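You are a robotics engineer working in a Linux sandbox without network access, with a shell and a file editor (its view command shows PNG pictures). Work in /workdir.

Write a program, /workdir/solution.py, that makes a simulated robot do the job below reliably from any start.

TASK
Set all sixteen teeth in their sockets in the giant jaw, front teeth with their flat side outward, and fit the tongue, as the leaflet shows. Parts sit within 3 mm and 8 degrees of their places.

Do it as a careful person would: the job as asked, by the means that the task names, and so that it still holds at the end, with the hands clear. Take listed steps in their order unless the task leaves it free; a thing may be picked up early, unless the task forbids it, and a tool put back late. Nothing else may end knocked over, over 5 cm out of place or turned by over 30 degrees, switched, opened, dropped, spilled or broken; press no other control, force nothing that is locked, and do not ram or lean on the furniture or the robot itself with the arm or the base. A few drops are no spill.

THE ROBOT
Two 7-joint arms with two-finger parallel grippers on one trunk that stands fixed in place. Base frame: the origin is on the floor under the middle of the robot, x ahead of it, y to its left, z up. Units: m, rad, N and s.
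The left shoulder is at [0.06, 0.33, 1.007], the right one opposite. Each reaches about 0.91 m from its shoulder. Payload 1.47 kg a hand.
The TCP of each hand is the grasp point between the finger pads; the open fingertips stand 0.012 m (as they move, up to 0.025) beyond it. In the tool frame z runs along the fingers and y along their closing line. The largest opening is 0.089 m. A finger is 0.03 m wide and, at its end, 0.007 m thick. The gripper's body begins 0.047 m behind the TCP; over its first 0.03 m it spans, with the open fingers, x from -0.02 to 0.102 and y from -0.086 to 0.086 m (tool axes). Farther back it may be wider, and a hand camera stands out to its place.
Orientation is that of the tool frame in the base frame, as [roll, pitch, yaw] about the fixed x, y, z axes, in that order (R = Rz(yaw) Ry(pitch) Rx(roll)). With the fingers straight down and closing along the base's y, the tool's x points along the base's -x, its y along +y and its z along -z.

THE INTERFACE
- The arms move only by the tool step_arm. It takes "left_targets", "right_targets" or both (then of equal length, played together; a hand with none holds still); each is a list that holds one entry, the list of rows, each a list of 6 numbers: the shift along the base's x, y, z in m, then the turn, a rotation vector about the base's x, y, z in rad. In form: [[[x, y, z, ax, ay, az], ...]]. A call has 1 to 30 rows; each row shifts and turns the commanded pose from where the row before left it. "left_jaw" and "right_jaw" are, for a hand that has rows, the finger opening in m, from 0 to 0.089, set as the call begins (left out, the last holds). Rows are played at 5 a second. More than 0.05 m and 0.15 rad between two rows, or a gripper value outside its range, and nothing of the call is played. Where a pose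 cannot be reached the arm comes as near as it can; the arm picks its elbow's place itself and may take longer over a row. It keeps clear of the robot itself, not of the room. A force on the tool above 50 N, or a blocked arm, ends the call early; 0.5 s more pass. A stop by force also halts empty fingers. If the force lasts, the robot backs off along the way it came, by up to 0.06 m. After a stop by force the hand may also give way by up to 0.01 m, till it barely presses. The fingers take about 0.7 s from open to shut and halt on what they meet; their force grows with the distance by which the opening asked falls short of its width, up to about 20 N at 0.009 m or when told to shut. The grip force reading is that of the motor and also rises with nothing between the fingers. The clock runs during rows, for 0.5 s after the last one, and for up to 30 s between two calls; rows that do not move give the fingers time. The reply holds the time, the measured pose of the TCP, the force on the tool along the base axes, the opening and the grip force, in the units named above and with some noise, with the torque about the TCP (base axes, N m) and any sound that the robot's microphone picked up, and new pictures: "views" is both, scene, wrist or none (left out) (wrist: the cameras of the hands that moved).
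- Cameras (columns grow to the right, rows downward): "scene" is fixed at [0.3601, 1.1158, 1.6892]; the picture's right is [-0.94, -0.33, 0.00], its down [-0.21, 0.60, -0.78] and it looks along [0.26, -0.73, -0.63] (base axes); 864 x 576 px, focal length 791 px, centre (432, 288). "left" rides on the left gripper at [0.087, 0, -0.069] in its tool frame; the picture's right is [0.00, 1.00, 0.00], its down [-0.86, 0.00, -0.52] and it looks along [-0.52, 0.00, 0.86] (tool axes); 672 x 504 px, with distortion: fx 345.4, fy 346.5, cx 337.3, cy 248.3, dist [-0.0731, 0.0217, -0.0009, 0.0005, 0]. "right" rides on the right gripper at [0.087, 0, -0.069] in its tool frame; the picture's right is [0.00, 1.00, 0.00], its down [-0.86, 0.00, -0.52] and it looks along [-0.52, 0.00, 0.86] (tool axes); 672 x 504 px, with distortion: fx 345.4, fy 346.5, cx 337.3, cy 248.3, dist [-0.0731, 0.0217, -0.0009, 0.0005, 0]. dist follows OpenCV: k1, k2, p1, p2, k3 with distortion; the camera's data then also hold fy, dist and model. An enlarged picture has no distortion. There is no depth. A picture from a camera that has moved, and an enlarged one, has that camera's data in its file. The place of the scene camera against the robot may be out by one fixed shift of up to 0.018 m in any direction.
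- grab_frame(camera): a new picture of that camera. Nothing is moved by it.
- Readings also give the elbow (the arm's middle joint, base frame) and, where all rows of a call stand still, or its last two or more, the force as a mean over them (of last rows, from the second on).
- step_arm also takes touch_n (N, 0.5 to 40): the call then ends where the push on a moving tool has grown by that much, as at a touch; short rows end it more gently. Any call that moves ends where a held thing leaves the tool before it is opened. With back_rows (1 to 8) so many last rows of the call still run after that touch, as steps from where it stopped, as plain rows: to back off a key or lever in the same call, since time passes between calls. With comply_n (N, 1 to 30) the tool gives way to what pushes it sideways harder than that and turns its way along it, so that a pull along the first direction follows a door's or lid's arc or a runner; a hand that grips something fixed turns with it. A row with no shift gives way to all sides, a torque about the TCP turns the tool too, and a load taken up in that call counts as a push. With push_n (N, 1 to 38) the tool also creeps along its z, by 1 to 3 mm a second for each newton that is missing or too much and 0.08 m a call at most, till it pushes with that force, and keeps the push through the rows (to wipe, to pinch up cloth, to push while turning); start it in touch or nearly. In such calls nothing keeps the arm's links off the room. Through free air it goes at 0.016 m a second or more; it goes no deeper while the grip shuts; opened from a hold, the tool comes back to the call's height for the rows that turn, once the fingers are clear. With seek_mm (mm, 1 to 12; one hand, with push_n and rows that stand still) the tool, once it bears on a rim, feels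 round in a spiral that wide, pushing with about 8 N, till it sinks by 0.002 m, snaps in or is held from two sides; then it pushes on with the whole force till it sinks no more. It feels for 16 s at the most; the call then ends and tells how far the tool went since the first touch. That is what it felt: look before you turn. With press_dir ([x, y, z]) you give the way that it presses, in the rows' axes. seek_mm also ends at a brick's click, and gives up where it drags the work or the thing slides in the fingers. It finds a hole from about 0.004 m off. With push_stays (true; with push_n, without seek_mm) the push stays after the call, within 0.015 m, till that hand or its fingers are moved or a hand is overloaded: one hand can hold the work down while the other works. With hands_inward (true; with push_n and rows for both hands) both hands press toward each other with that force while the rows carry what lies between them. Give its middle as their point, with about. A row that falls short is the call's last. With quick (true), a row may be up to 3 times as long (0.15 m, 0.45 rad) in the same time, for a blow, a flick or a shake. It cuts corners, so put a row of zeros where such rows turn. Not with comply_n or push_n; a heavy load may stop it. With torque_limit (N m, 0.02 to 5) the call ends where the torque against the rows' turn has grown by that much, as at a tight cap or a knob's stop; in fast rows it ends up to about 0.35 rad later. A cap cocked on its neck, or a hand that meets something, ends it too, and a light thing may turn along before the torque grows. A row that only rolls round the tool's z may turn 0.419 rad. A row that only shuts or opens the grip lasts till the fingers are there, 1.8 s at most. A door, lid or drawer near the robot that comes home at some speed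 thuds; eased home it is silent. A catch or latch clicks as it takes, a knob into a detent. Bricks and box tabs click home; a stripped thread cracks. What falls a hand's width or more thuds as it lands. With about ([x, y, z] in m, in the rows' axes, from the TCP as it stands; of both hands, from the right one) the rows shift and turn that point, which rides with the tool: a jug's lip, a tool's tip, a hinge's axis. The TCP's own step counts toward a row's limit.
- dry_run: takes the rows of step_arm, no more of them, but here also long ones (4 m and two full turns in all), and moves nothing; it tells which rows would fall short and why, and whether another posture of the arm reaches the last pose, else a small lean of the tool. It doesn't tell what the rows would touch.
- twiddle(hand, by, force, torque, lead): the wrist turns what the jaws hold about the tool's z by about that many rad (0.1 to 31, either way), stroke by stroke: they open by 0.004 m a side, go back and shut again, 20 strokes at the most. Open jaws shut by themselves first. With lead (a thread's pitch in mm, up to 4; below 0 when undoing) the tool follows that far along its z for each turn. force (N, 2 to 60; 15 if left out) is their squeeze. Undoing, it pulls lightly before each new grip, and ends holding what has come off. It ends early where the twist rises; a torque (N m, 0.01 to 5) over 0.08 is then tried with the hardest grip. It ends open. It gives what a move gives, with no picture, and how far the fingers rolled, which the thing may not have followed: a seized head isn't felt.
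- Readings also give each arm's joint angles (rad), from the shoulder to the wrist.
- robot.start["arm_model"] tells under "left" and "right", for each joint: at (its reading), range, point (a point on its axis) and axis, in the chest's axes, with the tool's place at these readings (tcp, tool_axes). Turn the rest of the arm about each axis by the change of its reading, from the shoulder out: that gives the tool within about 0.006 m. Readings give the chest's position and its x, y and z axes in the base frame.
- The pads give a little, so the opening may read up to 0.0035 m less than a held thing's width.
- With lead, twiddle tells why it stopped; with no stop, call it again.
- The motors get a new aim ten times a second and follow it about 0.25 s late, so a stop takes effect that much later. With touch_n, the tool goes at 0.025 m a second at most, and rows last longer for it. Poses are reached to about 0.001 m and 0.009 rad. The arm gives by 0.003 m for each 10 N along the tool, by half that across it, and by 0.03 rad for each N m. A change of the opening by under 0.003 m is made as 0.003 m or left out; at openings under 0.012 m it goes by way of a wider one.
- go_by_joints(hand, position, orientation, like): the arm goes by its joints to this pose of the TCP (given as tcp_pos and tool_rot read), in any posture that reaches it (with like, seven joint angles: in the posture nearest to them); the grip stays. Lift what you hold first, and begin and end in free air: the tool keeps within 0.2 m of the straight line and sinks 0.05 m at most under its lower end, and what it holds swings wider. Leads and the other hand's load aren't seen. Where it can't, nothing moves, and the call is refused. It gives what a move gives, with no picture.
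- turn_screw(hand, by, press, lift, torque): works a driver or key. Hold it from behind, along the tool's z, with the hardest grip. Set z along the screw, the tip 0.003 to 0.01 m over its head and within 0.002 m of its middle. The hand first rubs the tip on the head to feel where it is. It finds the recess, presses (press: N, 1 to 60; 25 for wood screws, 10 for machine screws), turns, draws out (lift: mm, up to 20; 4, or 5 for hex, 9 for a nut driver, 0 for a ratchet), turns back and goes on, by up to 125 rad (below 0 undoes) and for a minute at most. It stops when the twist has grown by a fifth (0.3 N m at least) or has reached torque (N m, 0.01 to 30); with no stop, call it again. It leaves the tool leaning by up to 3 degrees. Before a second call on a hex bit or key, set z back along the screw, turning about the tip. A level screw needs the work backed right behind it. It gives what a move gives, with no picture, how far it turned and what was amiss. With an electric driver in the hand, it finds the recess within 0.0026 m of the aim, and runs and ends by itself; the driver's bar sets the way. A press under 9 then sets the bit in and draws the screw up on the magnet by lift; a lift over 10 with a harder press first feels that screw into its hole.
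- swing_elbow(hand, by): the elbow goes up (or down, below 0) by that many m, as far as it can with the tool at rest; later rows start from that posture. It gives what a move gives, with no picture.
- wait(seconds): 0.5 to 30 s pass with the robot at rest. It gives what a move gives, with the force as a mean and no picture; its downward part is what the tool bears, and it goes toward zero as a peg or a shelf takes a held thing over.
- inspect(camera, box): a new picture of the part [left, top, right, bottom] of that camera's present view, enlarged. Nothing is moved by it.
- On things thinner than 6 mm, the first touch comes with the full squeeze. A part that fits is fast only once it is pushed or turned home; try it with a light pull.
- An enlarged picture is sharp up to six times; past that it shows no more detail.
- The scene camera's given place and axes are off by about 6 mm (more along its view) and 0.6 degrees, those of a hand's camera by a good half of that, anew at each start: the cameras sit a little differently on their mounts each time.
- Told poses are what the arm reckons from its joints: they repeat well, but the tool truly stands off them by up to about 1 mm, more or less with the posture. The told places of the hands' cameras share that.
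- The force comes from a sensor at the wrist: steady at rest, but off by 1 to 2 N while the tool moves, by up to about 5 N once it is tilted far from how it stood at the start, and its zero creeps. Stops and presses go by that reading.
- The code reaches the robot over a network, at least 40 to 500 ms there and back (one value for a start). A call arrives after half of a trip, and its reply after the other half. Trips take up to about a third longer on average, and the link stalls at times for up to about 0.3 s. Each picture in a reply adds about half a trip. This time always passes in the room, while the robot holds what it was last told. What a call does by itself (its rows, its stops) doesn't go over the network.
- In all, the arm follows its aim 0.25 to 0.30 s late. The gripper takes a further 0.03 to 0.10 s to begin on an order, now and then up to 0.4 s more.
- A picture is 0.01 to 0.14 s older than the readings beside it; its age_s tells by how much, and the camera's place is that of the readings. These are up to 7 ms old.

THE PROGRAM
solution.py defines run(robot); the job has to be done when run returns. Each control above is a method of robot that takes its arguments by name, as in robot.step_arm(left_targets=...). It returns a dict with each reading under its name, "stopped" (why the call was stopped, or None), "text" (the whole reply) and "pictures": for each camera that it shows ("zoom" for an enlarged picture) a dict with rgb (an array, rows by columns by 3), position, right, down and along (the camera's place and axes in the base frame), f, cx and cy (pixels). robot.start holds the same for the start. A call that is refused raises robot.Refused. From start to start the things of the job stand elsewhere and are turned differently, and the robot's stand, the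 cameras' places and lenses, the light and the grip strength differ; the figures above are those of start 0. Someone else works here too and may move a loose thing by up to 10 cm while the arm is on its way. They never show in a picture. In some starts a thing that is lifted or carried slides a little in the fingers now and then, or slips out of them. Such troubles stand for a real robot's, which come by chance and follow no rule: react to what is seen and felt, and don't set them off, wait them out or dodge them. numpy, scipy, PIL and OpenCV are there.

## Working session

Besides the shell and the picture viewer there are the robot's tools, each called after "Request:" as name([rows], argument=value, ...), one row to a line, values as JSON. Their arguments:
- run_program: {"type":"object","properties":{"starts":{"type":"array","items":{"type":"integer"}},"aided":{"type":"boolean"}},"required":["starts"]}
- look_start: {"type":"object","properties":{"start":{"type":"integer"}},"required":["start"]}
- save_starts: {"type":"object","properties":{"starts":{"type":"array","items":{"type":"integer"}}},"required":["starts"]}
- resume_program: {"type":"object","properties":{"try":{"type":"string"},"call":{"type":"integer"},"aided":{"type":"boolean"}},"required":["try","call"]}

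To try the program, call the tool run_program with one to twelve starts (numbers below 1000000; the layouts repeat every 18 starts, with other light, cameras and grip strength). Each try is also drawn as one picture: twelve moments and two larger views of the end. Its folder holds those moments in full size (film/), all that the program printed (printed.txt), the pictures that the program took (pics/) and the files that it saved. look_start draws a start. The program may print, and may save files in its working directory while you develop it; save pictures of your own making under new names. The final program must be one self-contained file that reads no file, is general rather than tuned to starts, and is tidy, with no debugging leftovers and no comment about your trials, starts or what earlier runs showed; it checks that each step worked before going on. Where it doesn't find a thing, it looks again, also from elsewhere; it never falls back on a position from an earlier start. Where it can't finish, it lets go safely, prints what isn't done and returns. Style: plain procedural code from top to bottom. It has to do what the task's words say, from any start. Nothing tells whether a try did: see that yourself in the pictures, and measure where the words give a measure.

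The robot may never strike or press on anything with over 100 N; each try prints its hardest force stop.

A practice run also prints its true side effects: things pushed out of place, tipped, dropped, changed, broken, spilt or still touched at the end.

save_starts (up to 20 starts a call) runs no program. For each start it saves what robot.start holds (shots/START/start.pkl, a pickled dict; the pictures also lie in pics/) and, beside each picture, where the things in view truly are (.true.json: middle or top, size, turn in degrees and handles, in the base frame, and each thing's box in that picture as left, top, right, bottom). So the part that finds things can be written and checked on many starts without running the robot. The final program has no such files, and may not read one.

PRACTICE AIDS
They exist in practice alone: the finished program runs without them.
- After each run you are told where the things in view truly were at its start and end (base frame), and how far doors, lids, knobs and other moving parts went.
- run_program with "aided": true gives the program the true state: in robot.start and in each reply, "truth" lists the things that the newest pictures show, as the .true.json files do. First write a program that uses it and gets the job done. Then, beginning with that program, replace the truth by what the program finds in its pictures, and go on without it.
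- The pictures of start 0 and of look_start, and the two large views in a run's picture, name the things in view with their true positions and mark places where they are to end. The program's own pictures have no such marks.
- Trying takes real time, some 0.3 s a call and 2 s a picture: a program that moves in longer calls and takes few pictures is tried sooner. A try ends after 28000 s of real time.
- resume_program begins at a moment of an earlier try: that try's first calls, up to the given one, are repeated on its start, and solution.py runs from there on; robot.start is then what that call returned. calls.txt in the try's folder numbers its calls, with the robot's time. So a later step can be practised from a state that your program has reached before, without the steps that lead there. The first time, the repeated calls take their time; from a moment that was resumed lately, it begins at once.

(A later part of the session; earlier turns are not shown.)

```bash
cd /workdir; sed -n 1,420p dev/p1.py
```

```text
"""Sets the sixteen teeth and the tongue into the giant teaching jaw.

The hand cameras sweep the table and are calibrated on the jaw. Every part is located by fitting its
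outline in several pictures. A planner picks a grip that is free and within reach both where the part
is and where it goes, by way of an empty tray hole or the table where one grip will not do.
Poses are 4 x 4 matrices; model sizes are in mm, all else in m and rad.
"""
from types import SimpleNamespace

import cv2
import numpy as np
from scipy import ndimage
from scipy.spatial.transform import Rotation

MM, DEG = 1e-3, np.pi / 180
TABLE = 0.74
inv, norm = np.linalg.inv, np.linalg.norm
cv2.setNumThreads(1)


# ---------------------------------------------------------------- geometry

def frame(turn=(0, 0, 0), at=(0, 0, 0)):
    """Pose(s) from rotation vector(s) and position(s)."""
    turn, at = np.asarray(turn, float), np.asarray(at, float)
    T = np.zeros(np.broadcast_shapes(turn.shape[:-1], at.shape[:-1]) + (4, 4))
    T[..., :3, :3] = Rotation.from_rotvec(turn.reshape(-1, 3)).as_matrix().reshape(turn.shape + (3,))
    T[..., :3, 3], T[..., 3, 3] = at, 1
    return T


def carry(T, points):
    return np.asarray(points) @ np.swapaxes(T[..., :3, :3], -1, -2) + T[..., None, :3, 3]


def raised(T, height):
    return frame(at=[0, 0, height]) @ T


def turn_of(T):
    return Rotation.from_matrix(T[..., :3, :3]).as_rotvec()


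def apart(A, B):
    """Distance and angle between poses."""
    cosine = ((A[..., :3, :3] * B[..., :3, :3]).sum((-1, -2)) - 1) / 2
    return norm(A[..., :3, 3] - B[..., :3, 3], axis=-1), np.arccos(np.clip(cosine, -1, 1))


def close(A, B, mm, degrees):
    distance, angle = apart(A, B)
    return (distance < mm * MM) & (angle < degrees * DEG)


def grid(*axes):
    return np.stack(np.meshgrid(*axes, indexing='ij'), -1).reshape(-1, len(axes))


def box(xs, ys, zs):
    return grid(xs, ys, zs) * MM


def ring(z, half, front, back, power, taper, count=24):
    """A level superellipse that is wider toward +y by the taper."""
    angle = np.arange(count) * 2 * np.pi / count
    u, w = (np.sign(c) * abs(c) ** (2 / power) for c in (np.cos(angle), np.sin(angle)))
    return np.c_[half * u * (1 + taper * w), (front - back + (front + back) * w) / 2, np.full(count, z)] * MM


def loft(*rings):
    return np.vstack([ring(*r) for r in rings])


# ---------------------------------------------------------------- colours

def whiteness(c):
    return (1.7 * c.min(-1) - 0.7 * c.max(-1)) / 120


def darkness(c):
    return -np.log(c.max(-1) + 10)


def redness(c):
    return 2 * np.log((c[..., 0] + 5) / (c[..., 1] + 5))


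def coolness(c):
    return np.log((c[..., 1] + c[..., 2] + 20) / (2 * c[..., 0] + 20))


def likeness(c):
    """For rows of colours that start inside a thing: falls as the colour changes."""
    c = np.log(c + 10)
    return -1.5 * norm(c - c[..., :3, :].mean(-2, keepdims=True), axis=-1)


OTHER, WOOD, PALE, RED, BLUE, TEAL, UNSEEN = range(7)


def colour_classes(rgb):
    r, g, b = np.moveaxis(rgb, -1, 0)
    top, low = np.maximum(np.maximum(r, g), b), np.minimum(np.minimum(r, g), b)
    return np.select([(low > 0.74 * top) & (top > 80),
                      (r > 1.3 * g) & (b > 0.88 * g) & (r > 45),
                      (r > 1.14 * g) & (r < 1.42 * g) & (g > 1.3 * b) & (g < 1.75 * b) & (r > 45),
                      (b > 1.5 * r) & (b > 1.25 * g) & (b > 40),
                      (g > 1.5 * r) & (b < 1.25 * g) & (g > 35)],
                     [PALE, RED, WOOD, BLUE, TEAL], OTHER).astype(np.uint8)


def white_balance(views):
    """Gains that give the table its standard colour."""
    r, g, b = np.vstack([v['rgb'][::4, ::4].reshape(-1, 3) for v in views]).T + 1.0
    wood = (r > g) & (r < 1.6 * g) & (g > 1.2 * b) & (r > 50)
    if wood.sum() < 500:
        return np.ones(3, np.float32)
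    return np.float32([1.235 / np.median((r / g)[wood]), 1, np.median((g / b)[wood]) / 1.47])


# ---------------------------------------------------------------- the kit
# A part's origin is the tip of its root; z runs up to the crown and y points out of the mouth.
# A pinch is (axis, middle, width, cost) of a place where the fingers can hold it.

X, Y, Z = np.eye(3)
KINDS = {
    'incisor': dict(
        crown=loft((25.9, 5.5, 7.2, 7.2, 3, .19), (27, 5.9, 7.4, 7.4, 3, .2), (29.6, 6.7, 8.3, 8.3, 3, .24),
                   (33.3, 7.6, 8.7, 8.4, 3, .23), (38.9, 8.2, 8.2, 7.7, 3, .25), (42, 8.9, 7.2, 3.3, 3, .07),
                   (47, 9.05, 5.7, 1.2, 3, .06), (50.6, 8.85, 5.1, .6, 3, .05), (53.8, 7.9, 4.5, -2.4, 3, .05)),
        root=loft((0, 1.8, 3, 3, 4, .25), (1.5, 2.6, 4.1, 4.1, 4, .25), (26, 5.05, 6.5, 6.5, 4, .25)),
        rim=ring(0, 5.3, 6.64, 6.64, 5, .26), ends=1,
        pinches=[(Y, (0, .1, 33), 17.1, 0), (Y, (0, .2, 36), 16.8, .2), (X, (0, 2.3, 45), 18.1, .8)]),
    'canine': dict(
        crown=loft((26.2, 7.1, 9.5, 9.5, 2.5, .2), (27, 7.5, 9.85, 9.5, 2.5, .2), (30, 8.4, 10.7, 10.7, 2.5, .18),
                   (34, 9.7, 11.3, 11.2, 2.5, .17), (39.8, 10.7, 11.3, 10.7, 2.5, .15), (44, 10.8, 10.4, 9.1, 2.5, .12),
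                   (48, 10.3, 9.3, 6.7, 2.5, .1), (53.8, 6.8, 7.6, 2.3, 2.5, .1), (58.8, 1.9, 5.9, -2.8, 2.5, .1)),
        root=loft((0, 2.6, 4.3, 4.3, 4, .23), (1.5, 3.6, 5.6, 5.6, 4, .23), (26, 6.8, 8.9, 8.9, 4, .23)),
        rim=ring(0, 6.96, 9, 9, 5, .23), ends=1,
        pinches=[(Y, (0, .1, 36), 22.4, 0), (Y, (0, .3, 39), 22, .2), (X, (0, 2.5, 42), 21.8, .8)]),
    'premolar': dict(
        crown=loft((25.8, 7.1, 10.6, 10.6, 2.5, 0), (27.4, 9.2, 11.1, 11.1, 2.5, 0), (31.8, 10.6, 12.7, 12.7, 2.5, 0),
                   (34, 10.85, 12.8, 12.8, 2.5, 0), (39.5, 11.1, 12.75, 12.75, 2.5, 0), (43.6, 10.6, 12, 12, 2.6, 0),
                   (44.9, 8.9, 11.7, 11.7, 2.8, 0), (47.1, 4.9, 10.4, 10.4, 3.2, 0), (49.6, .1, 8.9, 8.9, 3.7, 0)),
        root=loft((0, 2.7, 4.9, 4.9, 4, 0), (1.5, 3.7, 6.2, 6.2, 4, 0), (26, 6.8, 9.9, 9.9, 4, 0)),
        rim=ring(0, 7.2, 10.16, 10.16, 4.7, 0), ends=2,
        pinches=[(Y, (0, 0, 36), 25.6, 0), (Y, (0, 0, 39), 25.5, .2), (X, (0, 0, 39), 22.2, .8)]),
    'molar': dict(
        crown=loft((25.9, 13.7, 11, 11, 3.15, 0), (27.3, 14.7, 12.7, 12.7, 3.15, 0), (31.5, 16.2, 14.7, 14.7, 3.15, 0),
                   (34.1, 16.7, 14.8, 14.8, 3.15, 0), (39, 16.9, 14.7, 14.7, 3.15, 0), (42.4, 16.3, 13.8, 13.8, 3.2, 0),
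                   (44.6, 14.6, 12.4, 12.4, 4.3, 0), (47.4, 10.7, 9.8, 9.8, 9.5, 0)),
        root=loft((0, 8.7, 5.4, 5.4, 4, 0), (1.5, 9.8, 6.7, 6.7, 4, 0), (26, 13.5, 10.6, 10.6, 4, 0)),
        rim=ring(0, 13.7, 10.75, 10.75, 4.8, 0), ends=2,
        pinches=[(Y, (0, 0, 35), 29.6, 0), (Y, (0, 0, 38), 29.5, .2), (X, (0, 0, 37), 33.8, .8)]),
    'tongue': dict(
        crown=loft(*[(z, a, f, f, 2.8, -.1) for z, a, f in ((18.5, 12.6, 25), (20, 17.3, 35), (24, 22.5, 43.2),
                     (28, 23.7, 46.1), (32, 23.4, 45.2), (36, 21.8, 41.4), (38.5, 18, 32.8), (40, 5, 12))]),
        root=loft((0, 6.5, 17, 17, 12, 0), (19, 8.2, 19.5, 19.5, 12, 0)),
        rim=ring(0, 7.74, 18.23, 18.23, 12, 0), ends=1,
        pinches=[((1, 0, slope), (0, -5, 29), 47.6, 4 * abs(slope)) for slope in (0, .15, -.15, .27, -.27)]),
}
for name, kind in KINDS.items():
    kind['feature'] = redness if name == 'tongue' else whiteness
    kind['body'] = np.vstack([kind['crown'], kind['root']])
    kind['middle'] = (kind['crown'].min(0) + kind['crown'].max(0)) / 2
TEETH = list(KINDS)[:4]
for name in TEETH:
    length = KINDS[name]['crown'][:, 2].max() / MM
    KINDS[name]['pinches'] += [(Z + 0.16 * low, (Z + 0.16 * low) * length / 2 - 1.5 * low, length + 0.5, 4)
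                               for low in (X, -X, Y, -Y)]

# The jaw's frame lies on the table under its middle, with x toward its back.
ARCH = [('incisor', -80.5, 9.1, 14.2), ('incisor', -72.5, 25.5, 36.5), ('canine', -57.8, 40.1, 52.1),
        ('premolar', -38.3, 52.4, 62.3), ('premolar', -16.7, 62, 69.4), ('molar', 11.6, 70.7, 76.1),
        ('molar', 46.6, 77.2, 82.1), ('molar', 81.3, 80.2, 88.2)]
SOCKETS = [dict(kind=name, depth=0.025, T=frame([0, 0, (90 - side * out) * DEG], [u * MM, side * v * MM, 0.019]))
           for name, u, v, out in ARCH for side in (1, -1)]
SOCKETS.append(dict(kind='tongue', depth=0.0163, T=frame([0, 0, 90 * DEG], [0.0259, 0, 0.018])))
JAW_BASE = np.vstack([ring(z, *[15.6] * 3, 2, 0) + [u * MM, side * v * MM, 0] for z in (0, 14.2)
                      for u, v in ((-95.1, 49), (-14.2, 97.1), (95.3, 94.5)) for side in (1, -1)])
TRAY_BLOCK = box((-59.2, 59.2), (-109.7, 109.7), (0, 24.7))
TRAY_BODIES = {TEAL: [TRAY_BLOCK], BLUE: [TRAY_BLOCK, box((-59.2, 131.3), (-109.7, 109.7), (0, 4.7))]}
TONGUE_HOLDER = box((90, 118), (-24.5, 24.5), (0, 22))
HOLES = [dict(kind=TEETH[number], depth=0.0197, T=frame([0, 0, 90 * DEG], at * MM), on=colour)
         for colour, numbers in ((TEAL, (1, 0, 3, 2, 3, 3, 2, 0)), (BLUE, (3, 2, 0, 3, 2, 0, 3, 1)))
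         for number, at in zip(numbers, grid((-30, 30), (-82.5, -27.5, 27.5, 82.5), (5,)))]


def rim_of(socket):
    return carry(raised(socket['T'], socket['depth']), KINDS[socket['kind']]['rim'])


def jaw_solids():
    """Convex pieces that enclose the jaw: base, floor, tongue mount and the gum from socket to socket."""
    posts = []
    for s in SOCKETS[14::-2] + SOCKETS[1:16:2]:
        a, f = KINDS[s['kind']]['rim'].max(0)[:2] / MM
        posts.append(carry(s['T'], loft((25.3, a + 6, f + 3.5, f + 3.5, 5, 0), (15, a + 6, f + 7, f + 7, 5, 0),
                                        (5, a + 6, f + 10, f + 10, 5, 0))))
    floor = np.vstack(posts) * [1, 1, 0] + [0, 0, 0.018]
    return [JAW_BASE, floor, box((1, 51), (-14.5, 14.5), (0, 37))] + [np.vstack(p) for p in zip(posts, posts[1:])]


JAW_SOLIDS = jaw_solids()

# ---------------------------------------------------------------- the robot's build

SHOULDER = {'left': np.array([0.06, 0.33, 1.007]), 'right': np.array([0.06, -0.33, 1.007])}
HANDS = list(SHOULDER)
FINGERS_DOWN = frame([np.pi, 0, 0])


def fingertip(width):
    """How far the fingertips stand beyond the TCP at this opening."""
    return np.sqrt(0.055 ** 2 - (width / 2 - 0.009) ** 2) - 0.03004


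def finger_shapes(width):
    tip, gap = fingertip(width) / MM, width / 2 / MM
    shapes = [box((-15.5, 15.5), (gap - .3, gap + 8), (tip + 1.5, tip - 38)),
              box((-9, 9), (gap, gap + 13.5), (tip - 7, tip - 45)),
              np.r_[box((-15, 15), (gap, gap + 22), (tip - 38,)), box((-15, 15), (0, gap + 50), (tip - 72,))]]
    return [s * [1, side, 1] for s in shapes for side in (1, -1)]


# ---------------------------------------------------------------- pictures

def make_view(picture, hand, tool, width, mount, gain):
    """An undistorted picture with its camera's pose and a mask of what the fingers hide."""
    u, _, vt = np.linalg.svd(np.c_[picture['right'], picture['down'], picture['along']])
    told = frame(at=picture['position'])
    told[:3, :3] = u @ vt
    rgb, f, centre = picture['rgb'], picture['f'], np.array([picture['cx'], picture['cy']]) - 0.5
    if 'dist' in picture:
        raw, even = (np.array([[f, 0, centre[0]], [0, fy, centre[1]], [0, 0, 1]]) for fy in (picture['fy'], f))
        rgb = cv2.undistort(rgb, raw, np.array(picture['dist']), None, even)
    view = dict(rgb=cv2.GaussianBlur(rgb, (0, 0), 0.6), f=f, centre=centre, hand=hand, tool=tool, width=width,
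                told=told, gain=gain)
    return mounted(view, mount)


def mounted(view, mount):
    view['T'] = view['told'] @ mount
    view['hidden'] = np.zeros(view['rgb'].shape[:2], np.uint8)
    view['hidden'][int(view['centre'][1] + 0.67 * view['f']):] = 1
    for shape in finger_shapes(view['width']):
        paint(view['hidden'], project(view, carry(view['tool'], shape)))
    return view


def paint(image, points, value=1):
    hull = cv2.convexHull(np.clip(points, -1e4, 1e4).astype(np.float32))
    cv2.fillConvexPoly(image, np.round(hull * 16).astype(np.int32), value, shift=4)


def project(view, points):
    q = (points - view['T'][:3, 3]) @ view['T'][:3, :3]
    return q[..., :2] / np.maximum(q[..., 2:], 0.01) * view['f'] + view['centre']


def sample(image, uv, outside=0, mode=cv2.INTER_NEAREST):
    uv = uv.astype(np.float32)
    return cv2.remap(image, uv[..., 0], uv[..., 1], mode, borderValue=outside)


def classes(view):
    if 'classes' not in view:
        view['classes'] = colour_classes(view['rgb'] * view['gain'])
    return np.where(view['hidden'], np.uint8(UNSEEN), view['classes'])


def edges(view, body, feature, reach, count=32):
    """Looks for the outline of a convex body within reach of where it is expected.

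    One row per visible outline point: the point, the normal of the plane through the camera and the edge found,
    the point's distance from that plane, and 1 if there was an edge at all.
    """
    uv, eye, axes = project(view, body), view['T'][:3, 3], view['T'][:3, :3]
    if (uv.max(0) < 0).any() or (uv.min(0) > view['hidden'].shape[::-1]).any():
        return np.zeros((0, 8))
    a = cv2.convexHull(uv.astype(np.float32), returnPoints=False)[:, 0]
    b = np.r_[a[1:], a[0]]
    side = uv[b] - uv[a]
    length = np.hypot(*side.T) + 1e-9
    run = np.cumsum(length)
    along = (np.arange(count) + 0.5) / count * run[-1]
    k = np.searchsorted(run, along)
    points = body[b[k]] + (body[a[k]] - body[b[k]]) * ((run[k] - along) / length[k])[:, None]
    pixel, out = project(view, points), side[k, ::-1] * [1, -1] / length[k, None]
    span = max(reach * view['f'] / max((points[0] - eye) @ axes[:, 2], 0.03), 1.5)
    offset = np.arange(-12, 13) * (span + 1) / 12
    lag = max(1, int(round(11 / (span + 1))))
    probes = pixel[:, None] + out[:, None] * offset[:, None]
    seen = sample(view['hidden'], probes, 1).max(1) == 0
    profile = feature(sample(view['rgb'], probes, 0, cv2.INTER_LINEAR) * view['gain'])
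    drop, offset = profile[:, :-2 * lag] - profile[:, 2 * lag:], offset[lag:-lag]
    best = (drop * np.exp(-0.5 * (offset / span) ** 2)).argmax(1)[:, None]
    step = np.take_along_axis(drop, best, 1)
    weight = np.maximum(drop - step / 2, 0) * (abs(np.arange(len(offset)) - best) <= lag + 1) + 1e-9
    edge = pixel + out * (weight @ offset / weight.sum(1))[:, None]
    normal = np.c_[out, -((edge - view['centre']) * out).sum(1) / view['f']] @ axes.T
    normal /= norm(normal, axis=1)[:, None] + 1e-12
    return np.c_[points, normal, ((eye - points) * normal).sum(1), step > 0.12][seen]


def outlines(views, T, shapes, reach):
    return np.vstack([np.zeros((0, 8))] + [edges(v, carry(T, body), feature, reach, count)
                                           for v in views for body, feature, count in shapes])


def motion_rows(found, pivot):
    """How a small turn about the pivot and a small shift close each gap."""
    return np.c_[np.cross(found[:, :3] - pivot, found[:, 3:6]), found[:, 3:6]]


def robust_step(rows, gaps, valid, scale, spread, pull):
    """Least squares that disregards stray edges; the answer keeps near `pull` within about `spread`."""
    step = np.zeros(len(spread))
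    for wide in (3, 1.5, 1):
        weight = valid / (1 + ((gaps - rows @ step) / (wide * scale)) ** 2) ** 2 / (0.4 * MM) ** 2
        step = np.linalg.solve(rows.T * weight @ rows + np.diag(spread ** -2.), rows.T @ (weight * gaps)
                               + pull / spread ** 2)
    return step


def agreement(found, slack=0.6 * MM):
    """Share of the visible outline that lies on an edge."""
    return (found[:, 7] / (1 + (found[:, 6] / slack) ** 2)).sum() / max(len(found), 12)


def fit(views, T, shapes, reaches, spread, pivot=(0, 0, 0)):
    """Moves a thing onto its edges. `spread` is how far it may turn and shift, in its own axes."""
    spread, total = np.array(spread) * np.repeat([DEG, MM], 3), np.zeros(6)
    for reach in np.array(reaches) * MM:
        found = outlines(views, T, shapes, reach)
        rows = (motion_rows(found, carry(T, [pivot])[0]).reshape(-1, 3) @ T[:3, :3]).reshape(-1, 6)
        step = robust_step(rows, found[:, 6], found[:, 7], reach / 3, spread, -total)
        total += step
        T = T @ frame(step[:3], step[3:] + pivot) @ frame(at=-np.array(pivot))
    return T, outlines(views, T, shapes, 1.5 * MM)


# ---------------------------------------------------------------- the table, the jaw and the trays

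CELL = 0.004
ON_TABLE = (.01, .01, 20, 50, 50, .01)
LOW_CLUTTER = 0.08
MAP_X, MAP_Y = np.arange(0.40, 1.16, CELL), np.arange(-0.70, 0.90, CELL)


def on_grid(points, cell=CELL):
    """Column and row of points on the map."""
    return (points[..., 1::-1] - [MAP_Y[0], MAP_X[0]]) / cell


def on_plane(view, image, z, outside):
    """The image as it falls on the level plane z, on the map's grid (rows along x)."""
    corner = np.array([MAP_X[0], MAP_Y[0], z]) - view['T'][:3, 3]
    lens = np.array([[view['f'], 0, view['centre'][0]], [0, view['f'], view['centre'][1]], [0, 0, 1]])
    to_pixel = lens @ view['T'][:3, :3].T @ np.c_[[0, CELL, 0], [CELL, 0, 0], corner]
    return cv2.warpPerspective(image, to_pixel, (len(MAP_Y), len(MAP_X)), borderValue=outside,
                               flags=cv2.INTER_NEAREST | cv2.WARP_INVERSE_MAP)


def colour_share(views, z, colour, covers=()):
    """For each cell of the map, the share of views that see this colour there, not counting what covers it."""
    seen = np.array([on_plane(v, classes(v), z, UNSEEN) for v in views])
    counted = ~np.isin(seen, (UNSEEN,) + covers)
    return ((seen == colour).sum(0) / np.maximum(counted.sum(0), 2)).astype(np.float32)


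def places(share, body, turns):
    """The few poses on the table at which the body's footprint best matches a patch of the map."""
    best, turned = np.zeros_like(share), np.zeros_like(share)
    for turn in turns:
        inside = np.zeros((91, 91), np.uint8)
        paint(inside, carry(frame([0, 0, turn]), body)[:, 1::-1] / CELL + 45)
        border = cv2.dilate(inside, np.ones((7, 7), np.uint8)) - inside
        match = cv2.filter2D(share, -1, inside / inside.sum() - border / border.sum(), borderType=cv2.BORDER_CONSTANT)
        turned[match > best] = turn
        best = np.maximum(best, match)
    peaks = np.argwhere((best == ndimage.maximum_filter(best, 41)) & (best > 0.3))
    return [frame([0, 0, turned[i, j]], [MAP_X[i], MAP_Y[j], TABLE]) for i, j in peaks[:6]]


def find_on_table(views, share, body, shapes, turns):
    """Pose of a big flat thing, from a map of its colour, or None."""
    best, pose = 0.35, None
    for T in places(share, body, turns):
        T, _ = fit(views, T, shapes[:1], (12, 10, 6), ON_TABLE)
        T, found = fit(views, T, shapes, (4, 3, 2), ON_TABLE)
        if agreement(found, 2 * MM) > best:
            best, pose = agreement(found, 2 * MM), T
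    return pose


def jaw_shapes(filled):
    shapes = [(JAW_BASE, whiteness, 100)]
    for i, s in enumerate(SOCKETS):
        if i not in filled:
            shapes.append((rim_of(s), darkness, 14))
    return shapes


def find_jaw(views, filled):
    gum = colour_share(views, TABLE + 0.025, RED)
    return find_on_table(views, gum, JAW_SOLIDS[1], jaw_shapes(filled), np.arange(-180, 180, 4) * DEG)


def calibrate(views, jaw, filled):
    """Finds how each camera sits on its mount, together with the jaw's pose. Returns jaw, mounts, agreement."""
    spread = np.r_[np.tile([.4, .4, .4, 3, 3, 4], 2), .01, .01, 20, 50, 50, .15] * np.tile(np.repeat([DEG, MM], 3), 3)
    total, shapes = np.zeros(18), jaw_shapes(filled)
    for reach in np.array([8, 6, 4, 3, 2, 1.5, 1.5]) * MM:
        rows, found = [], []
        for v in views:
            k = 6 * (v['hand'] == 'right')
            found.append(outlines([mounted(v, frame(total[k:k + 3], total[k + 3:k + 6]))], jaw,
                                  shapes[:1] if reach > 5 * MM else shapes, reach))
            rows.append(np.zeros((len(found[-1]), 18)))
```

```bash
cd /workdir; sed -n 420,700p dev/p1.py
```

```text
            rows.append(np.zeros((len(found[-1]), 18)))
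            rows[-1][:, k:k + 6] = -(motion_rows(found[-1], v['T'][:3, 3]).reshape(-1, 3) @ v['T'][:3, :3]).reshape(-1, 6)
            rows[-1][:, 12:] = motion_rows(found[-1], jaw[:3, 3])
        worst, found = min(map(agreement, found)), np.vstack(found)
        step = robust_step(np.vstack(rows), found[:, 6], found[:, 7] / 40, reach / 2, spread * np.r_[np.ones(17), 6], -total)
        total += step
        jaw = frame(step[12:15], jaw[:3, 3] + step[15:]) @ frame(at=-jaw[:3, 3]) @ jaw
    return jaw, {'left': frame(total[:3], total[3:6]), 'right': frame(total[6:9], total[9:12])}, worst


def tray_shapes(colour):
    return [(body, coolness, 60) for body in TRAY_BODIES[colour]]


def find_trays(views):
    trays = {colour: find_on_table(views, colour_share(views, TABLE + 0.003, colour, (PALE, RED, OTHER)) ** 3,
                                   bodies[-1], tray_shapes(colour), np.arange(-88, 90, 4) * DEG)
             for colour, bodies in TRAY_BODIES.items()}
    return {colour: T for colour, T in trays.items() if T is not None}


def fixed_solids(jaw, trays):
    solids = [carry(jaw, s) for s in JAW_SOLIDS]
    for colour, T in trays.items():
        solids += [carry(T, s) for s in TRAY_BODIES[colour] + [TONGUE_HOLDER] * (colour == BLUE)]
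    return solids


def find_clutter(views, jaw, trays):
    """Height map of all that is neither table nor kit: the space through which no camera saw either."""
    floors = []
    for v in views:
        seen = classes(v)
        floor = np.where(seen == WOOD, 0, 255).astype(np.uint8)
        for colour, T, body in [(RED, jaw, np.vstack(JAW_SOLIDS))] + [(c, T, TRAY_BODIES[c][0]) for c, T in trays.items()]:
            within = np.zeros_like(floor)
            paint(within, project(v, carry(T, body)))
            floor[(seen == colour) & ((within > 0) | (colour == BLUE))] = int(body[:, 2].max() / MM)
        floors.append(cv2.dilate(floor, np.ones((3, 3), np.uint8)))
    height = np.full((len(MAP_X), len(MAP_Y)), 0.4, np.float32)
    for level in range(180, -1, -6):
        free = np.any([on_plane(v, f, TABLE + level * MM, 255) <= level for v, f in zip(views, floors)], 0)
        height[free] = level * MM
    table = np.zeros(height.shape, np.uint8)
    paint(table, np.argwhere(ndimage.binary_opening(height == 0, iterations=3))[:, ::-1])
    kit = np.zeros_like(table)
    for solid in fixed_solids(jaw, trays):
        paint(kit, on_grid(solid))
    height[(cv2.dilate(kit, np.ones((3, 3), np.uint8)) > 0) | (table == 0)] = 0
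    things, count = ndimage.label(ndimage.binary_opening(height > 0, np.ones((11, 11))))
    pale, clutter = colour_share(views, TABLE, PALE), np.zeros_like(height)
    for k in range(1, count + 1):
        is_leaflet = (pale[things == k] > 0.6).sum() * CELL ** 2 > 0.018
        footprint = ndimage.binary_dilation(things == k, iterations=3)
        clutter[footprint] = np.minimum(height, 1 if is_leaflet else LOW_CLUTTER)[footprint]
    return clutter, table > 0


def surface_map(solids, clutter):
    """Height above the table of the top of the fixed things, on the map's grid."""
    height = np.zeros(clutter.shape, np.float32)
    for solid in sorted(solids, key=lambda s: s[:, 2].max()):
        top = solid[:, 2].max()
        paint(height, on_grid(solid[solid[:, 2] > top - 2 * MM]), top - TABLE)
    return np.maximum(height, clutter * (ndimage.binary_erosion(clutter, iterations=3) | (clutter > LOW_CLUTTER + MM)))


def on_map(image, points):
    """The map's values under these points."""
    index = np.round((np.asarray(points)[..., :2] - [MAP_X[0], MAP_Y[0]]) / CELL).astype(int)
    return image[np.clip(index[..., 0], 0, len(MAP_X) - 1), np.clip(index[..., 1], 0, len(MAP_Y) - 1)]


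# ---------------------------------------------------------------- the teeth and the tongue

def all_turns():
    """Orientations about 15 degrees apart, the upright ones among them."""
    angles = [(round_about, tilt, spin - round_about)
              for tilt in np.linspace(0, np.pi, 13)
              for round_about in np.linspace(0, 2 * np.pi, max(1, round(24 * np.sin(tilt))), endpoint=False)
              for spin in np.arange(24) * 15 * DEG]
    return Rotation.from_euler('ZYZ', angles).as_matrix().astype(np.float32)


def extent_table(kind):
    """How far the crown reaches from its middle, by latitude and longitude in steps of 3 degrees."""
    tilt, turn = grid(np.arange(61), np.arange(-60, 61)).T * 3 * DEG
    ways = np.c_[np.sin(tilt) * np.cos(turn), np.sin(tilt) * np.sin(turn), np.cos(tilt)]
    return (ways @ (kind['crown'] - kind['middle']).T).max(1).reshape(61, 121).astype(np.float32)


TURNS = all_turns()
EXTENTS = {name: extent_table(kind) for name, kind in KINDS.items()}


def middle_of(part):
    return carry(part['T'], [KINDS[part['kind']]['middle']])[0]


def body_of(part):
    return carry(part['T'], KINDS[part['kind']]['body'])


def patches(view, colour, size):
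    """Rates each pixel: 255 on a patch of the colour no larger than a part, 128 on larger ones, 1 elsewhere."""
    seen = classes(view)
    mask = cv2.morphologyEx((seen == colour).astype(np.uint8), cv2.MORPH_OPEN, np.ones((3, 3), np.uint8))
    rating = 1 + 127 * mask
    for contour in cv2.findContours(mask, cv2.RETR_EXTERNAL, cv2.CHAIN_APPROX_SIMPLE)[0]:
        if max(cv2.minAreaRect(contour)[1]) < size * view['f'] / max(view['T'][2, 3] - TABLE - 0.05, 0.1):
            paint(rating, contour[:, 0], 255)
    return np.where(seen == UNSEEN, np.uint8(0), rating)


def blob_middles(views, colour, surface, table, size):
    """Points above the fixed things that lie on such a patch from nearly every side, the surest first."""
    levels = np.arange(0.005, 0.075, CELL)
    share = np.zeros((len(levels),) + surface.shape, np.float32)
    ratings = [patches(v, colour, size) for v in views]
    for k, z in enumerate(levels):
        rated = np.array([on_plane(v, r, TABLE + z, 0) for v, r in zip(views, ratings)])
        share[k] = (rated.sum(0) / 255 / np.maximum((rated > 0).sum(0), 3)) ** 3 * (z > surface + 0.003) * table
    share = ndimage.gaussian_filter(share, size / 16 / CELL, mode='constant')
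    peaks = np.argwhere((share == ndimage.maximum_filter(share, (7, 5, 5))) & (share > 0.13))
    peaks = peaks[np.argsort(-share[tuple(peaks.T)])]
    return np.c_[MAP_X[peaks[:, 1]], MAP_Y[peaks[:, 2]], TABLE + levels[peaks[:, 0]]]


def blob_edges(view, middle, colour, feature, radius):
    """Edges of the patch of colour round a point, without any model of its shape."""
    angle = np.arange(32) * np.pi / 16
    ways = np.c_[np.cos(angle), np.sin(angle)] @ view['T'][:3, :2].T
    spokes = middle + ways[:, None] * np.linspace(0, radius, 60)[:, None]
    seen = sample(classes(view), project(view, spokes), UNSEEN)
    begin = (seen == colour).argmax(1)
    end = ((seen != colour) & (np.arange(60) > begin[:, None])).argmax(1)
    clear = (begin < 35) & (end > begin + 3) & (seen[np.arange(32), end] != UNSEEN)
    return edges(view, spokes[clear, end[clear]], feature, 1.5 * MM, 20) if clear.sum() >= 10 else np.zeros((0, 8))


def guesses(name, found, middle, count):
    """The poses, well apart, in which this kind of crown best touches the planes found; with their misfits."""
    found = found[found[:, 7] > 0][::max(1, len(found) // 90)]
    normal = found[:, 3:6].astype(np.float32)
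    reach = (((found[:, :3] - middle) * normal).sum(1) + found[:, 6]).astype(np.float32)
    x, y, z = np.moveaxis(normal @ TURNS, -1, 0)
    index = np.stack([np.arctan2(y, x) / (3 * DEG) + 60, np.arccos(np.clip(z, -1, 1)) / (3 * DEG)], -1)
    gap = reach - sample(EXTENTS[name], index, 0, cv2.INTER_LINEAR)
    weight, pairs = np.ones_like(gap), (normal[:, :, None] * normal[:, None]).reshape(-1, 9)
    for scale in (3, 1.5, 1.5):
        shift = np.linalg.solve((weight @ pairs).reshape(-1, 3, 3) + 0.01 * np.eye(3),
                                ((weight * gap) @ normal)[..., None])[..., 0]
        weight = 1 / (1 + ((gap - shift @ normal.T) / (scale * MM)) ** 2)
    misfit, chosen = 1 - weight.mean(1), []
    symmetric = [np.eye(3), np.diag([-1., -1, 1])][:KINDS[name]['ends']]
    for _ in range(count):
        k = misfit.argmin()
        T = frame(at=middle + shift[k] - TURNS[k] @ KINDS[name]['middle'])
        T[:3, :3] = Rotation.from_matrix(TURNS[k]).as_matrix()
        chosen.append((misfit[k], name, T))
        for twin in symmetric:
            misfit[(TURNS * (TURNS[k] @ twin)).sum((1, 2)) > 1 + 2 * np.cos(45 * DEG)] = 2
    return chosen


def tilt_of(T):
    return np.arccos(np.clip(T[..., 2, 2], -1, 1))


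def part_shapes(name, with_root):
    kind = KINDS[name]
    return [(kind['crown'], kind['feature'], 32)] + [(kind['root'], likeness, 16)] * with_root


def refine(views, name, T, spread=(20, 20, 20, 10, 10, 10), reaches=(3, 2, 1.5, 1), with_root=False):
    """Fits one kind of part from a first guess. The score tells how well crown and root show there."""
    kind = KINDS[name]
    T, _ = fit(views, T, part_shapes(name, with_root), reaches, spread, kind['middle'])
    crown, root = (outlines(views, T, [shape], 1.5 * MM) for shape in part_shapes(name, True))
    root = root[carry(inv(T), root[:, :3])[:, 2] < 0.8 * kind['root'][:, 2].max()]
    return dict(kind=name, T=T, socket=None, shows=agreement(crown), score=agreement(crown) + 0.2 * agreement(root, MM))


def tilted(part, tilt):
    """The part's pose, tipped about the middle of its crown to this tilt."""
    T, middle = part['T'], middle_of(part)
    axis = np.cross([0, 0, 1], T[:3, 2])
    return frame(axis / (norm(axis) + 1e-9) * (tilt - tilt_of(T)), middle) @ frame(at=-middle) @ T


def awkwardness(part, surface):
    """How unlikely it is that a part rests like this: sunk into the table, afloat, or at an odd tilt."""
    points, tilt = body_of(part), tilt_of(part['T']) / DEG
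    sunk = TABLE - points[:, 2].min()
    afloat = (points[:, 2] - TABLE - on_map(surface, points)).min()
    odd = min(3 * tilt, abs(tilt - 80) + 3, 180 - tilt + (6 if part['kind'] == 'molar' else 15))
    return 0.02 * np.clip(max(sunk, afloat) / MM - 2.5, 0, 10) + 0.006 * min(odd, 18)


def identify(views, middle, names, surface, also=()):
    """The part of one of these kinds that shows best near the point, or None."""
    colour, radius = (RED, 0.06) if names == ['tongue'] else (PALE, 0.028)
    found = np.vstack([np.zeros((0, 8))] + [blob_edges(v, middle, colour, KINDS[names[0]]['feature'], radius)
                                            for v in views])
    starts = sum((guesses(name, found, middle, 5) for name in names), []) if found[:, 7].sum() >= 15 else []
    starts = [g[1:] for g in sorted(starts, key=lambda g: g[0])[:7]] + [(p['kind'], p['T']) for p in also]
    fits = sorted((refine(views, name, T) for name, T in starts), key=lambda p: -p['score'])
    for part in fits[:3]:
        if tilt_of(part['T']) < 20 * DEG:
            fits.append(refine(views, part['kind'], tilted(part, 0), (.1, .1, 20, 10, 10, 10)))
        elif abs(tilt_of(part['T']) - 85 * DEG) < 45 * DEG and colour == PALE:
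            fits.append(refine(views, part['kind'], tilted(part, 80 * DEG), (4, 4, 20, 10, 10, 10), with_root=True))
    for part in fits:
        part['score'] -= awkwardness(part, surface)
    return max(fits, key=lambda p: p['score'], default=None)


def facing(views, point, count=8):
    """The views that show this point, the nearest first."""
    shown = [v for v in views if not sample(v['hidden'], project(v, point[None, None]), 1).any()]
    return sorted(shown, key=lambda v: norm(v['T'][:3, 3] - point))[:count]


def without(views, parts):
    """The same views with these parts masked out."""
    masked = [dict(v, hidden=v['hidden'].copy()) for v in views]
    for v in masked:
        for part in parts:
            paint(v['hidden'], project(v, carry(part['T'], KINDS[part['kind']]['crown'])))
    return masked


def overlap(a, b):
    return norm(middle_of(a) - middle_of(b)) < (0.04 if a['kind'] == b['kind'] == 'tongue' else 0.012)


def find_parts(views, surface, table, seated):
    """All parts but the seated ones, the surest first."""
    parts = []
    for names, colour, size in ((TEETH, PALE, 0.06), (['tongue'], RED, 0.125)):
        for middle in blob_middles(views, colour, surface, table, size)[:36]:
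            if all(norm(middle - middle_of(p)) > (0.04 if p['kind'] == 'tongue' and colour == RED else 0.014)
                   for p in parts + seated):
                part = identify(facing(views, middle), middle, names, surface)
                if part and part['score'] > 0.45 and not any(overlap(part, p) for p in parts + seated):
                    parts.append(part)
    return sorted(parts, key=lambda p: -p['score'])


# ---------------------------------------------------------------- planning a grip

MARGINS = (1, 2, 3, 5)                    # mm of room round the fingers
MARGIN_COSTS = (np.inf, 1.5, 0.7, 0.3)    # what it costs not to have that much
SLACK = 0.004                             # each finger opens this far from the part
CRUISE = TABLE + 0.15                     # height of the TCP on its way
PALM = np.vstack([box((-22, 0, 27), (-52, -26, 0, 26, 52), (-48, -74)), box((-32, 34), (-52, 0, 52), (-100, -125)),
                  box((-55,), (-16, 0, 16), (-83, -101, -119)), box((75, 111), (-13, 13), (-82,)),
                  box((99,), (-13, 13), (-66,))] + [ring(z, 48, 48, 48, 2, 0, 8) for z in (-150, -190, -230, -280)])
WRIST = np.vstack([ring(-20, 55, 55, 55, 2, 0, 8), ring(-50, 30, 30, 30, 2, 0, 8)])


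def grips_for(part):
    """Every way to pinch the part: tool poses in the part's frame, widths and costs.

    A tooth can also be pinched slantwise; the first of those pinches is level as the tooth lies now.
    """
    kind, poses, widths, costs = KINDS[part['kind']], [], [], []
    pinches, level = list(kind['pinches']), np.arctan2(-part['T'][2, 0], part['T'][2, 1])
    for angle in level + np.arange(6) * 30 * DEG if part['kind'] in TEETH else []:
        axis = np.cos(angle) * X + np.sin(angle) * Y
        along = kind['crown'] @ axis / MM
        pinches.append((axis, 36 * Z + axis * (along.min() + along.max()) / 2, np.ptp(along), 5))
    lean, side, across, deep = grid(np.arange(48) * 7.5 * DEG, (0, np.pi), (-11, -8, -4, 0, 4, 8, 11), (3.5, 5.5, 8, 12)).T
    for axis, middle, width, cost in pinches:
        closing = frame(Rotation.align_vectors([axis], [Y])[0].as_rotvec(), np.array(middle) * MM)
        poses.append(closing @ FINGERS_DOWN @ frame(np.outer(lean, Y)) @ frame(np.outer(side, Z))
                     @ frame(at=np.c_[-across * MM, 0 * deep, deep * MM - fingertip(width * MM)]))
        from_edge = np.minimum(deep, 15 - abs(across))
        widths.append(np.full(len(lean), width * MM))
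        costs.append(cost + 0.1 * np.maximum(8 - from_edge, 0) ** 2 + 0.02 * abs(across))
    return dict(T=np.concatenate(poses), width=np.concatenate(widths), cost=np.concatenate(costs))
```

```bash
cd /workdir; sed -n 700,948p dev/p1.py
```

```text
    return dict(T=np.concatenate(poses), width=np.concatenate(widths), cost=np.concatenate(costs))


def finger_points(width):
    """Points on all that the fingers sweep between holding this width and letting go."""
    tip, shut = fingertip(width) / MM, width / 2 / MM
    wide = shut + SLACK / MM * (width > 0)
    half = np.vstack([box((-15, -11, -7, 0, 7, 11, 15), (shut,), tip - np.array([0, 4, 8, 14, 22, 32])),
                      box((-15, -7, 0, 7, 15), (wide + 1.5, wide + 7), tip - np.array([0, 8, 18])),
                      box((-8, 0, 8), (wide + 12,), tip - np.array([8, 18, 30]))]
                     + [box((-15, 0, 15), (wide + out,), (tip - back,)) for out, back in ((22, 40), (32, 56), (50, 72))])
    return np.vstack([half, half * [1, -1, 1]])


def densely(body):
    """A lofted body with more rings, 1.5 mm apart."""
    rings = body.reshape(-1, 24, 3)
    at = np.interp(np.arange(rings[0, 0, 2], rings[-1, 0, 2] + 1.5 * MM, 1.5 * MM), rings[:, 0, 2], np.arange(len(rings)))
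    low = np.minimum(at.astype(int), len(rings) - 2)
    return (rings[low] + (rings[low + 1] - rings[low]) * (at - low)[:, None, None]).reshape(-1, 3)


def ceilings(job, parts):
    """Height maps with 1 mm cells, in 0.1 mm: how high a point must be to keep each margin from the fixed things
    and from these parts."""
    height = cv2.resize((job.clutter * 1e4).astype(np.int16), None, fx=4, fy=4, interpolation=cv2.INTER_NEAREST)
    height[:max(0, 4 * job.table.any(1).argmax() - 20)] = -1000
    solids = fixed_solids(job.jaw, job.trays) + [carry(p['T'], densely(KINDS[p['kind']][piece]))
                                                 for p in parts for piece in ('crown', 'root')]
    slices = [(z[z <= level].max(), solid[z > level - 1.5]) for solid in solids for z in [(solid[:, 2] - TABLE) / MM]
              for level in np.unique(np.ceil(z / 1.5)) * 1.5]
    kit = np.full_like(height, -1000)
    for top, points in sorted(slices, key=lambda s: s[0]):
        paint(kit, on_grid(points, MM), int(top * 10))
    return [cv2.dilate(np.maximum(height, kit), cv2.getStructuringElement(cv2.MORPH_ELLIPSE, (2 * m - 1,) * 2))
            + np.int16(8 * m - 8) for m in MARGINS]


def clear_round(job, part):
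    """Sets the ceilings for moving this part. Clutter that was mapped on the very spot where it lies is the part."""
    if body_of(part)[:, 2].min() < TABLE + 0.005:
        paint(job.clutter, on_grid(carry(part['T'], KINDS[part['kind']]['body'] * [1.2, 1.2, 1])), 0)
    job.ceilings = ceilings(job, [p for p in job.parts if p is not part])


def touching(ceiling_maps, points):
    """For each map, whether any point of each set of points lies under it."""
    rows, columns = ceiling_maps[0].shape
    cell = (np.clip((points[..., 0] - MAP_X[0]) / MM + 0.5, 0, rows - 1).astype(np.int32) * columns
            + np.clip((points[..., 1] - MAP_Y[0]) / MM + 0.5, 0, columns - 1).astype(np.int32))
    return [((points[..., 2] - TABLE) * 1e4 < ceiling.take(cell)).any(-1) for ceiling in ceiling_maps]


def wrist_of(hand, T):
    """Where the last bending joint lies for this tool pose."""
    behind = T[..., :3, 3] - 0.247 * T[..., :3, 2]
    aside = np.cross(T[..., :3, 2], np.cross(SHOULDER[hand] - behind, T[..., :3, 2]))
    return behind + 0.076 * aside / norm(aside, axis=-1, keepdims=True)


def stretch(hand, T):
    """How far the arm has to reach for this tool pose; it is straight at 0.649."""
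    return norm(wrist_of(hand, T) - SHOULDER[hand], axis=-1)


def bearing(hand, point):
    return np.arctan2(point[..., 1] - SHOULDER[hand][1], point[..., 0] - SHOULDER[hand][0])


def wrapped(angle):
    return (angle + np.pi) % (2 * np.pi) - np.pi


def swing_of(T):
    """The tool's turn about its own axis, as the azimuth that its x axis has once it is tipped upright."""
    return np.arctan2(T[..., 1, 0] + T[..., 0, 1], T[..., 0, 0] - T[..., 1, 1])


def above(T, height=CRUISE):
    T = T.copy()
    T[..., 2, 3] = np.maximum(T[..., 2, 3], height)
    return T


def grip_costs(job, grips, T):
    """For each hand and grip, the cost of holding a part that stands at T; infinite where that cannot be."""
    tool = T @ grips['T']
    lean, roll = np.pi - tilt_of(tool), np.arcsin(np.clip(abs(tool[:, 2, 1]), 0, 1))
    cost = np.full((2, len(tool)), np.inf, np.float32)
    some = np.flatnonzero((lean < 76 * DEG) & (roll < 50 * DEG))
    for row, hand in zip(cost, HANDS):
        reach = np.maximum(stretch(hand, tool[some]), stretch(hand, above(tool[some])))
        twist = abs(wrapped(swing_of(tool[some]) - bearing(hand, tool[some, :3, 3] - 0.2 * tool[some, :3, 2])))
        able = (reach < 0.636) & (twist < 155 * DEG)
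        k = some[able]
        row[k] = ((lean[k] / (45 * DEG)) ** 3 + 0.3 * lean[k] + (roll[k] / (20 * DEG)) ** 2
                  + (twist[able] / (140 * DEG)) ** 4 + np.maximum(reach[able] - 0.6, 0) / 0.04
                  + np.select(touching(job.ceilings[-1:], wrist_of(hand, tool[k])[:, None] + WRIST), [np.inf]))
    for width in np.unique(grips['width']):
        k = np.flatnonzero(np.isfinite(cost).any(0) & (grips['width'] == width))
        cost[:, k] += np.select(touching(job.ceilings[-1:], carry(tool[k], PALM)), [np.inf])
        k = k[np.isfinite(cost[:, k]).any(0)]
        cost[:, k] += np.select(touching(job.ceilings, carry(tool[k], finger_points(width))), MARGIN_COSTS)
    for hand, failed in job.failures:
        cost[HANDS.index(hand), close(tool, failed, 15, 25)] += 4
    return cost


def anchor(job, stop):
    """Pose of the thing that a place belongs to."""
    return job.jaw if stop['on'] == 'jaw' else job.trays.get(stop['on'], np.eye(4))


def seat_of(job, stop):
    return anchor(job, stop) @ stop['T']


def is_free(job, T, moving):
    """Whether no other loose part stands in or lies over this seat."""
    mouth = carry(T, [[0, 0, 0.032]])[0]
    return all(p is moving or p['socket'] is not None or norm(body_of(p) - mouth, axis=1).min() > 0.019
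               for p in job.parts)


def seat_stops(job, part, seats, lifts, cost):
    """Places to let go of the part in these holes, at the bottom or a little above it."""
    return [dict(seat, T=seat['T'] @ frame([0, 0, end * np.pi]), lift=lift * MM, cost=cost + (lift / 6) ** 1.5)
            for seat in seats if seat['kind'] == part['kind'] and is_free(job, seat_of(job, seat), part)
            for end in range(KINDS[part['kind']]['ends']) for lift in lifts]


def socket_stops(job, part):
    """The arch is filled from the middle outward, so that each tooth meets one neighbour only."""
    filled = {p['socket'] for p in job.parts}
    empty = [dict(s, on='jaw', socket=i) for i, s in enumerate(SOCKETS) if i not in filled and s['kind'] == part['kind']]
    next_up = [s for s in empty if not any(e['socket'] == s['socket'] - 2 for e in empty)]
    return [] if job.stale else seat_stops(job, part, next_up, (1, 4, 8, 11), 0)


def hole_stops(job, part):
    return seat_stops(job, part, [hole for hole in HOLES if hole['on'] in job.trays], (1, 5), 4)


def open_spots(job):
    """The points of the map, with a rating of how well a part could lie at each: free all round and within reach."""
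    room = ndimage.distance_transform_edt(job.ceilings[0][::4, ::4] < 20) * CELL
    inland = ndimage.distance_transform_edt(job.table) * CELL
    points = grid(MAP_X, MAP_Y).reshape(room.shape + (2,))
    far = np.min([norm(points - shoulder[:2], axis=-1) for shoulder in SHOULDER.values()], 0)
    merit = np.minimum(room, 0.055) + np.minimum(inland, 0.06) - 0.4 * np.maximum(far - 0.68, 0)
    return points, merit - 0.1 * ((room < 0.02) | (inland < 0.036) | (far > 0.85))


def table_stops(job, part):
    """Ways to lay the part down at a few open spots of the table."""
    body, stops = KINDS[part['kind']]['body'], []
    rests = [frame([81 * DEG, 0, 0]) @ frame([0, 0, roll * np.pi / 2]) for roll in range(4)]
    points, merit = open_spots(job)
    for _ in range(4):
        spot = np.unravel_index(merit.argmax(), merit.shape)
        for rest in ([np.eye(4)] if part['kind'] == 'tongue' else rests) if merit[spot] > 0.015 else []:
            for turn in range(0, 360, 30):
                T = frame([0, 0, turn * DEG]) @ rest
                laid = carry(T, body)
                T = frame(at=[*(points[spot] - laid.mean(0)[:2]), TABLE - laid[:, 2].min()]) @ T
                shadow = carry(T, body * [1.3, 1.3, 1]) * [1, 1, 0] + [0, 0, TABLE + 0.004]
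                if not touching(job.ceilings[-1:], shadow)[0]:
                    stops.append(dict(on='table', T=T, lift=0.001, cost=7 + 30 * (0.115 - merit[spot])))
        merit[norm(points - points[spot], axis=-1) < 0.2] = -1
    return stops


def plan(job, part, grips, start, barred=(), worst_rest=np.inf):
    """The best next move of a part (None if there is none), and what each hand and grip would cost from there on.

    Plans backward from the sockets, and adds tray holes and then the table as stops till there is a good way.
    `start` is what each hand and grip cost to begin with; a stop's `rest` is the cost of all moves after it.
    """
    stops, costs, best = [], [], dict(cost=np.inf)
    onward = np.full(start.shape, np.inf)
    for stage, (stops_at, good) in enumerate(((socket_stops, 7), (hole_stops, 16), (table_stops, 0))):
        for stop in stops_at(job, part):
            stops.append(dict(stop, rest=0 if stage == 0 else np.inf))
            costs.append(grip_costs(job, grips, raised(seat_of(job, stop), stop['lift'])))
        for again in range(stage + 1):
            for stop, cost in zip(stops, costs) if again else ():
                stop['rest'] = min(stop['rest'], (cost + onward + grips['cost']).min())
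            for stop, cost in zip(stops, costs):
                onward = np.minimum(onward, cost + stop['cost'] + stop['rest'])
        for stop, cost in zip(stops, costs):
            total = start + cost + stop['cost'] + min(stop['rest'], worst_rest)
            if total.min() < best['cost'] and stop['on'] not in barred:
                hand, k = np.unravel_index(total.argmin(), total.shape)
                best = dict(cost=total.min(), hand=HANDS[hand], grip=grips['T'][k], width=grips['width'][k], stop=stop)
        if best['cost'] < good:
            break
    return best, onward + grips['cost']


# ---------------------------------------------------------------- planning a push

PUSH_STEP = 0.005


def push_table():
    """Ways to hold the shut fingers for a push along x, at each step of a line that passes over the origin."""
    azimuth, lean, swing = grid(np.arange(12) * 30 * DEG, np.arange(5) * 15 * DEG, np.arange(4) * 90 * DEG).T
    T = (frame(np.c_[np.cos(azimuth), np.sin(azimuth), 0 * lean] * lean[:, None]) @ frame(np.outer(swing, Z))
         @ FINGERS_DOWN @ frame(at=-fingertip(0) * Z))
    T[:, 2, 3] += 0.004 - carry(T, finger_points(0))[..., 2].min(1)
    T = frame(at=np.outer(np.arange(-14, 15) * PUSH_STEP, X))[:, None] @ T
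    return dict(T=T.reshape(-1, 4, 4), width=np.zeros(T.shape[:2]).ravel(), cost=1.5 * abs(np.cos(swing)))


PUSHES = push_table()


def plan_push(job, part, grips, onward, limit):
    """The best straight push of a part, if with all later moves it costs less than the limit: hand, first and last pose.

    Where no single push makes a grip possible, the one that gains most room is taken.
    """
    kind, steps = KINDS[part['kind']], np.arange(29)[:, None]
    body = carry(part['T'], np.vstack([densely(kind['crown']), densely(kind['root'])])[::5] * [0.85, 0.85, 1])
    centre = carry(part['T'], [0.85 * kind['middle']])[0]
    with_part = SimpleNamespace(ceilings=ceilings(job, job.parts), failures=job.failures)
    inland, merit, best = ndimage.distance_transform_edt(job.table) * CELL, open_spots(job)[1], None
    for heading in np.arange(0, 360, 10) * DEG:
        line = frame(heading * Z, [*centre[:2], body_of(part)[:, 2].min()])
        shifts = np.outer(np.arange(1, 15) * PUSH_STEP, line[:3, 0])
        blocked = touching(job.ceilings[:1], body + shifts[:, None] + 0.002 * Z)[0]
        blocked |= on_map(inland, centre + shifts) < min(0.05, on_map(inland, centre))
        if blocked[:3].any():
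            continue
        clear, path = (grip_costs(world, PUSHES, line).reshape(2, 29, -1) for world in (with_part, job))
        first = 14 - np.isfinite(clear[:, 14::-1]).argmax(1)[:, None]
        path = np.maximum(path, np.take_along_axis(clear, first, 1))
        for n in [n for n in (3, 6, 10, 14) if not blocked[:n].any()]:
            cost = np.where((steps >= first) & (steps <= first + n + 1), path, 0).max(1) + PUSHES['cost'] + 8 + n / 5
            if cost.min() < limit:
                after = (grip_costs(job, grips, frame(at=shifts[n - 1]) @ part['T']) + onward).min()
                total = cost.min() + min(after, 80 - 300 * on_map(merit, centre + shifts[n - 1]))
                if total < limit:
                    hand, k = np.unravel_index(cost.argmin(), cost.shape)
                    begin = line @ PUSHES['T'].reshape(29, -1, 4, 4)[first[hand, 0, k], k]
                    limit, best = total, (HANDS[hand], begin, frame(at=(n + 1) * shifts[0]) @ begin)
                    why = 'push option', round(heading / DEG), n, '%.1f %.1f' % (cost.min(), after)
    DBG(*why) if best else None
    return best
```

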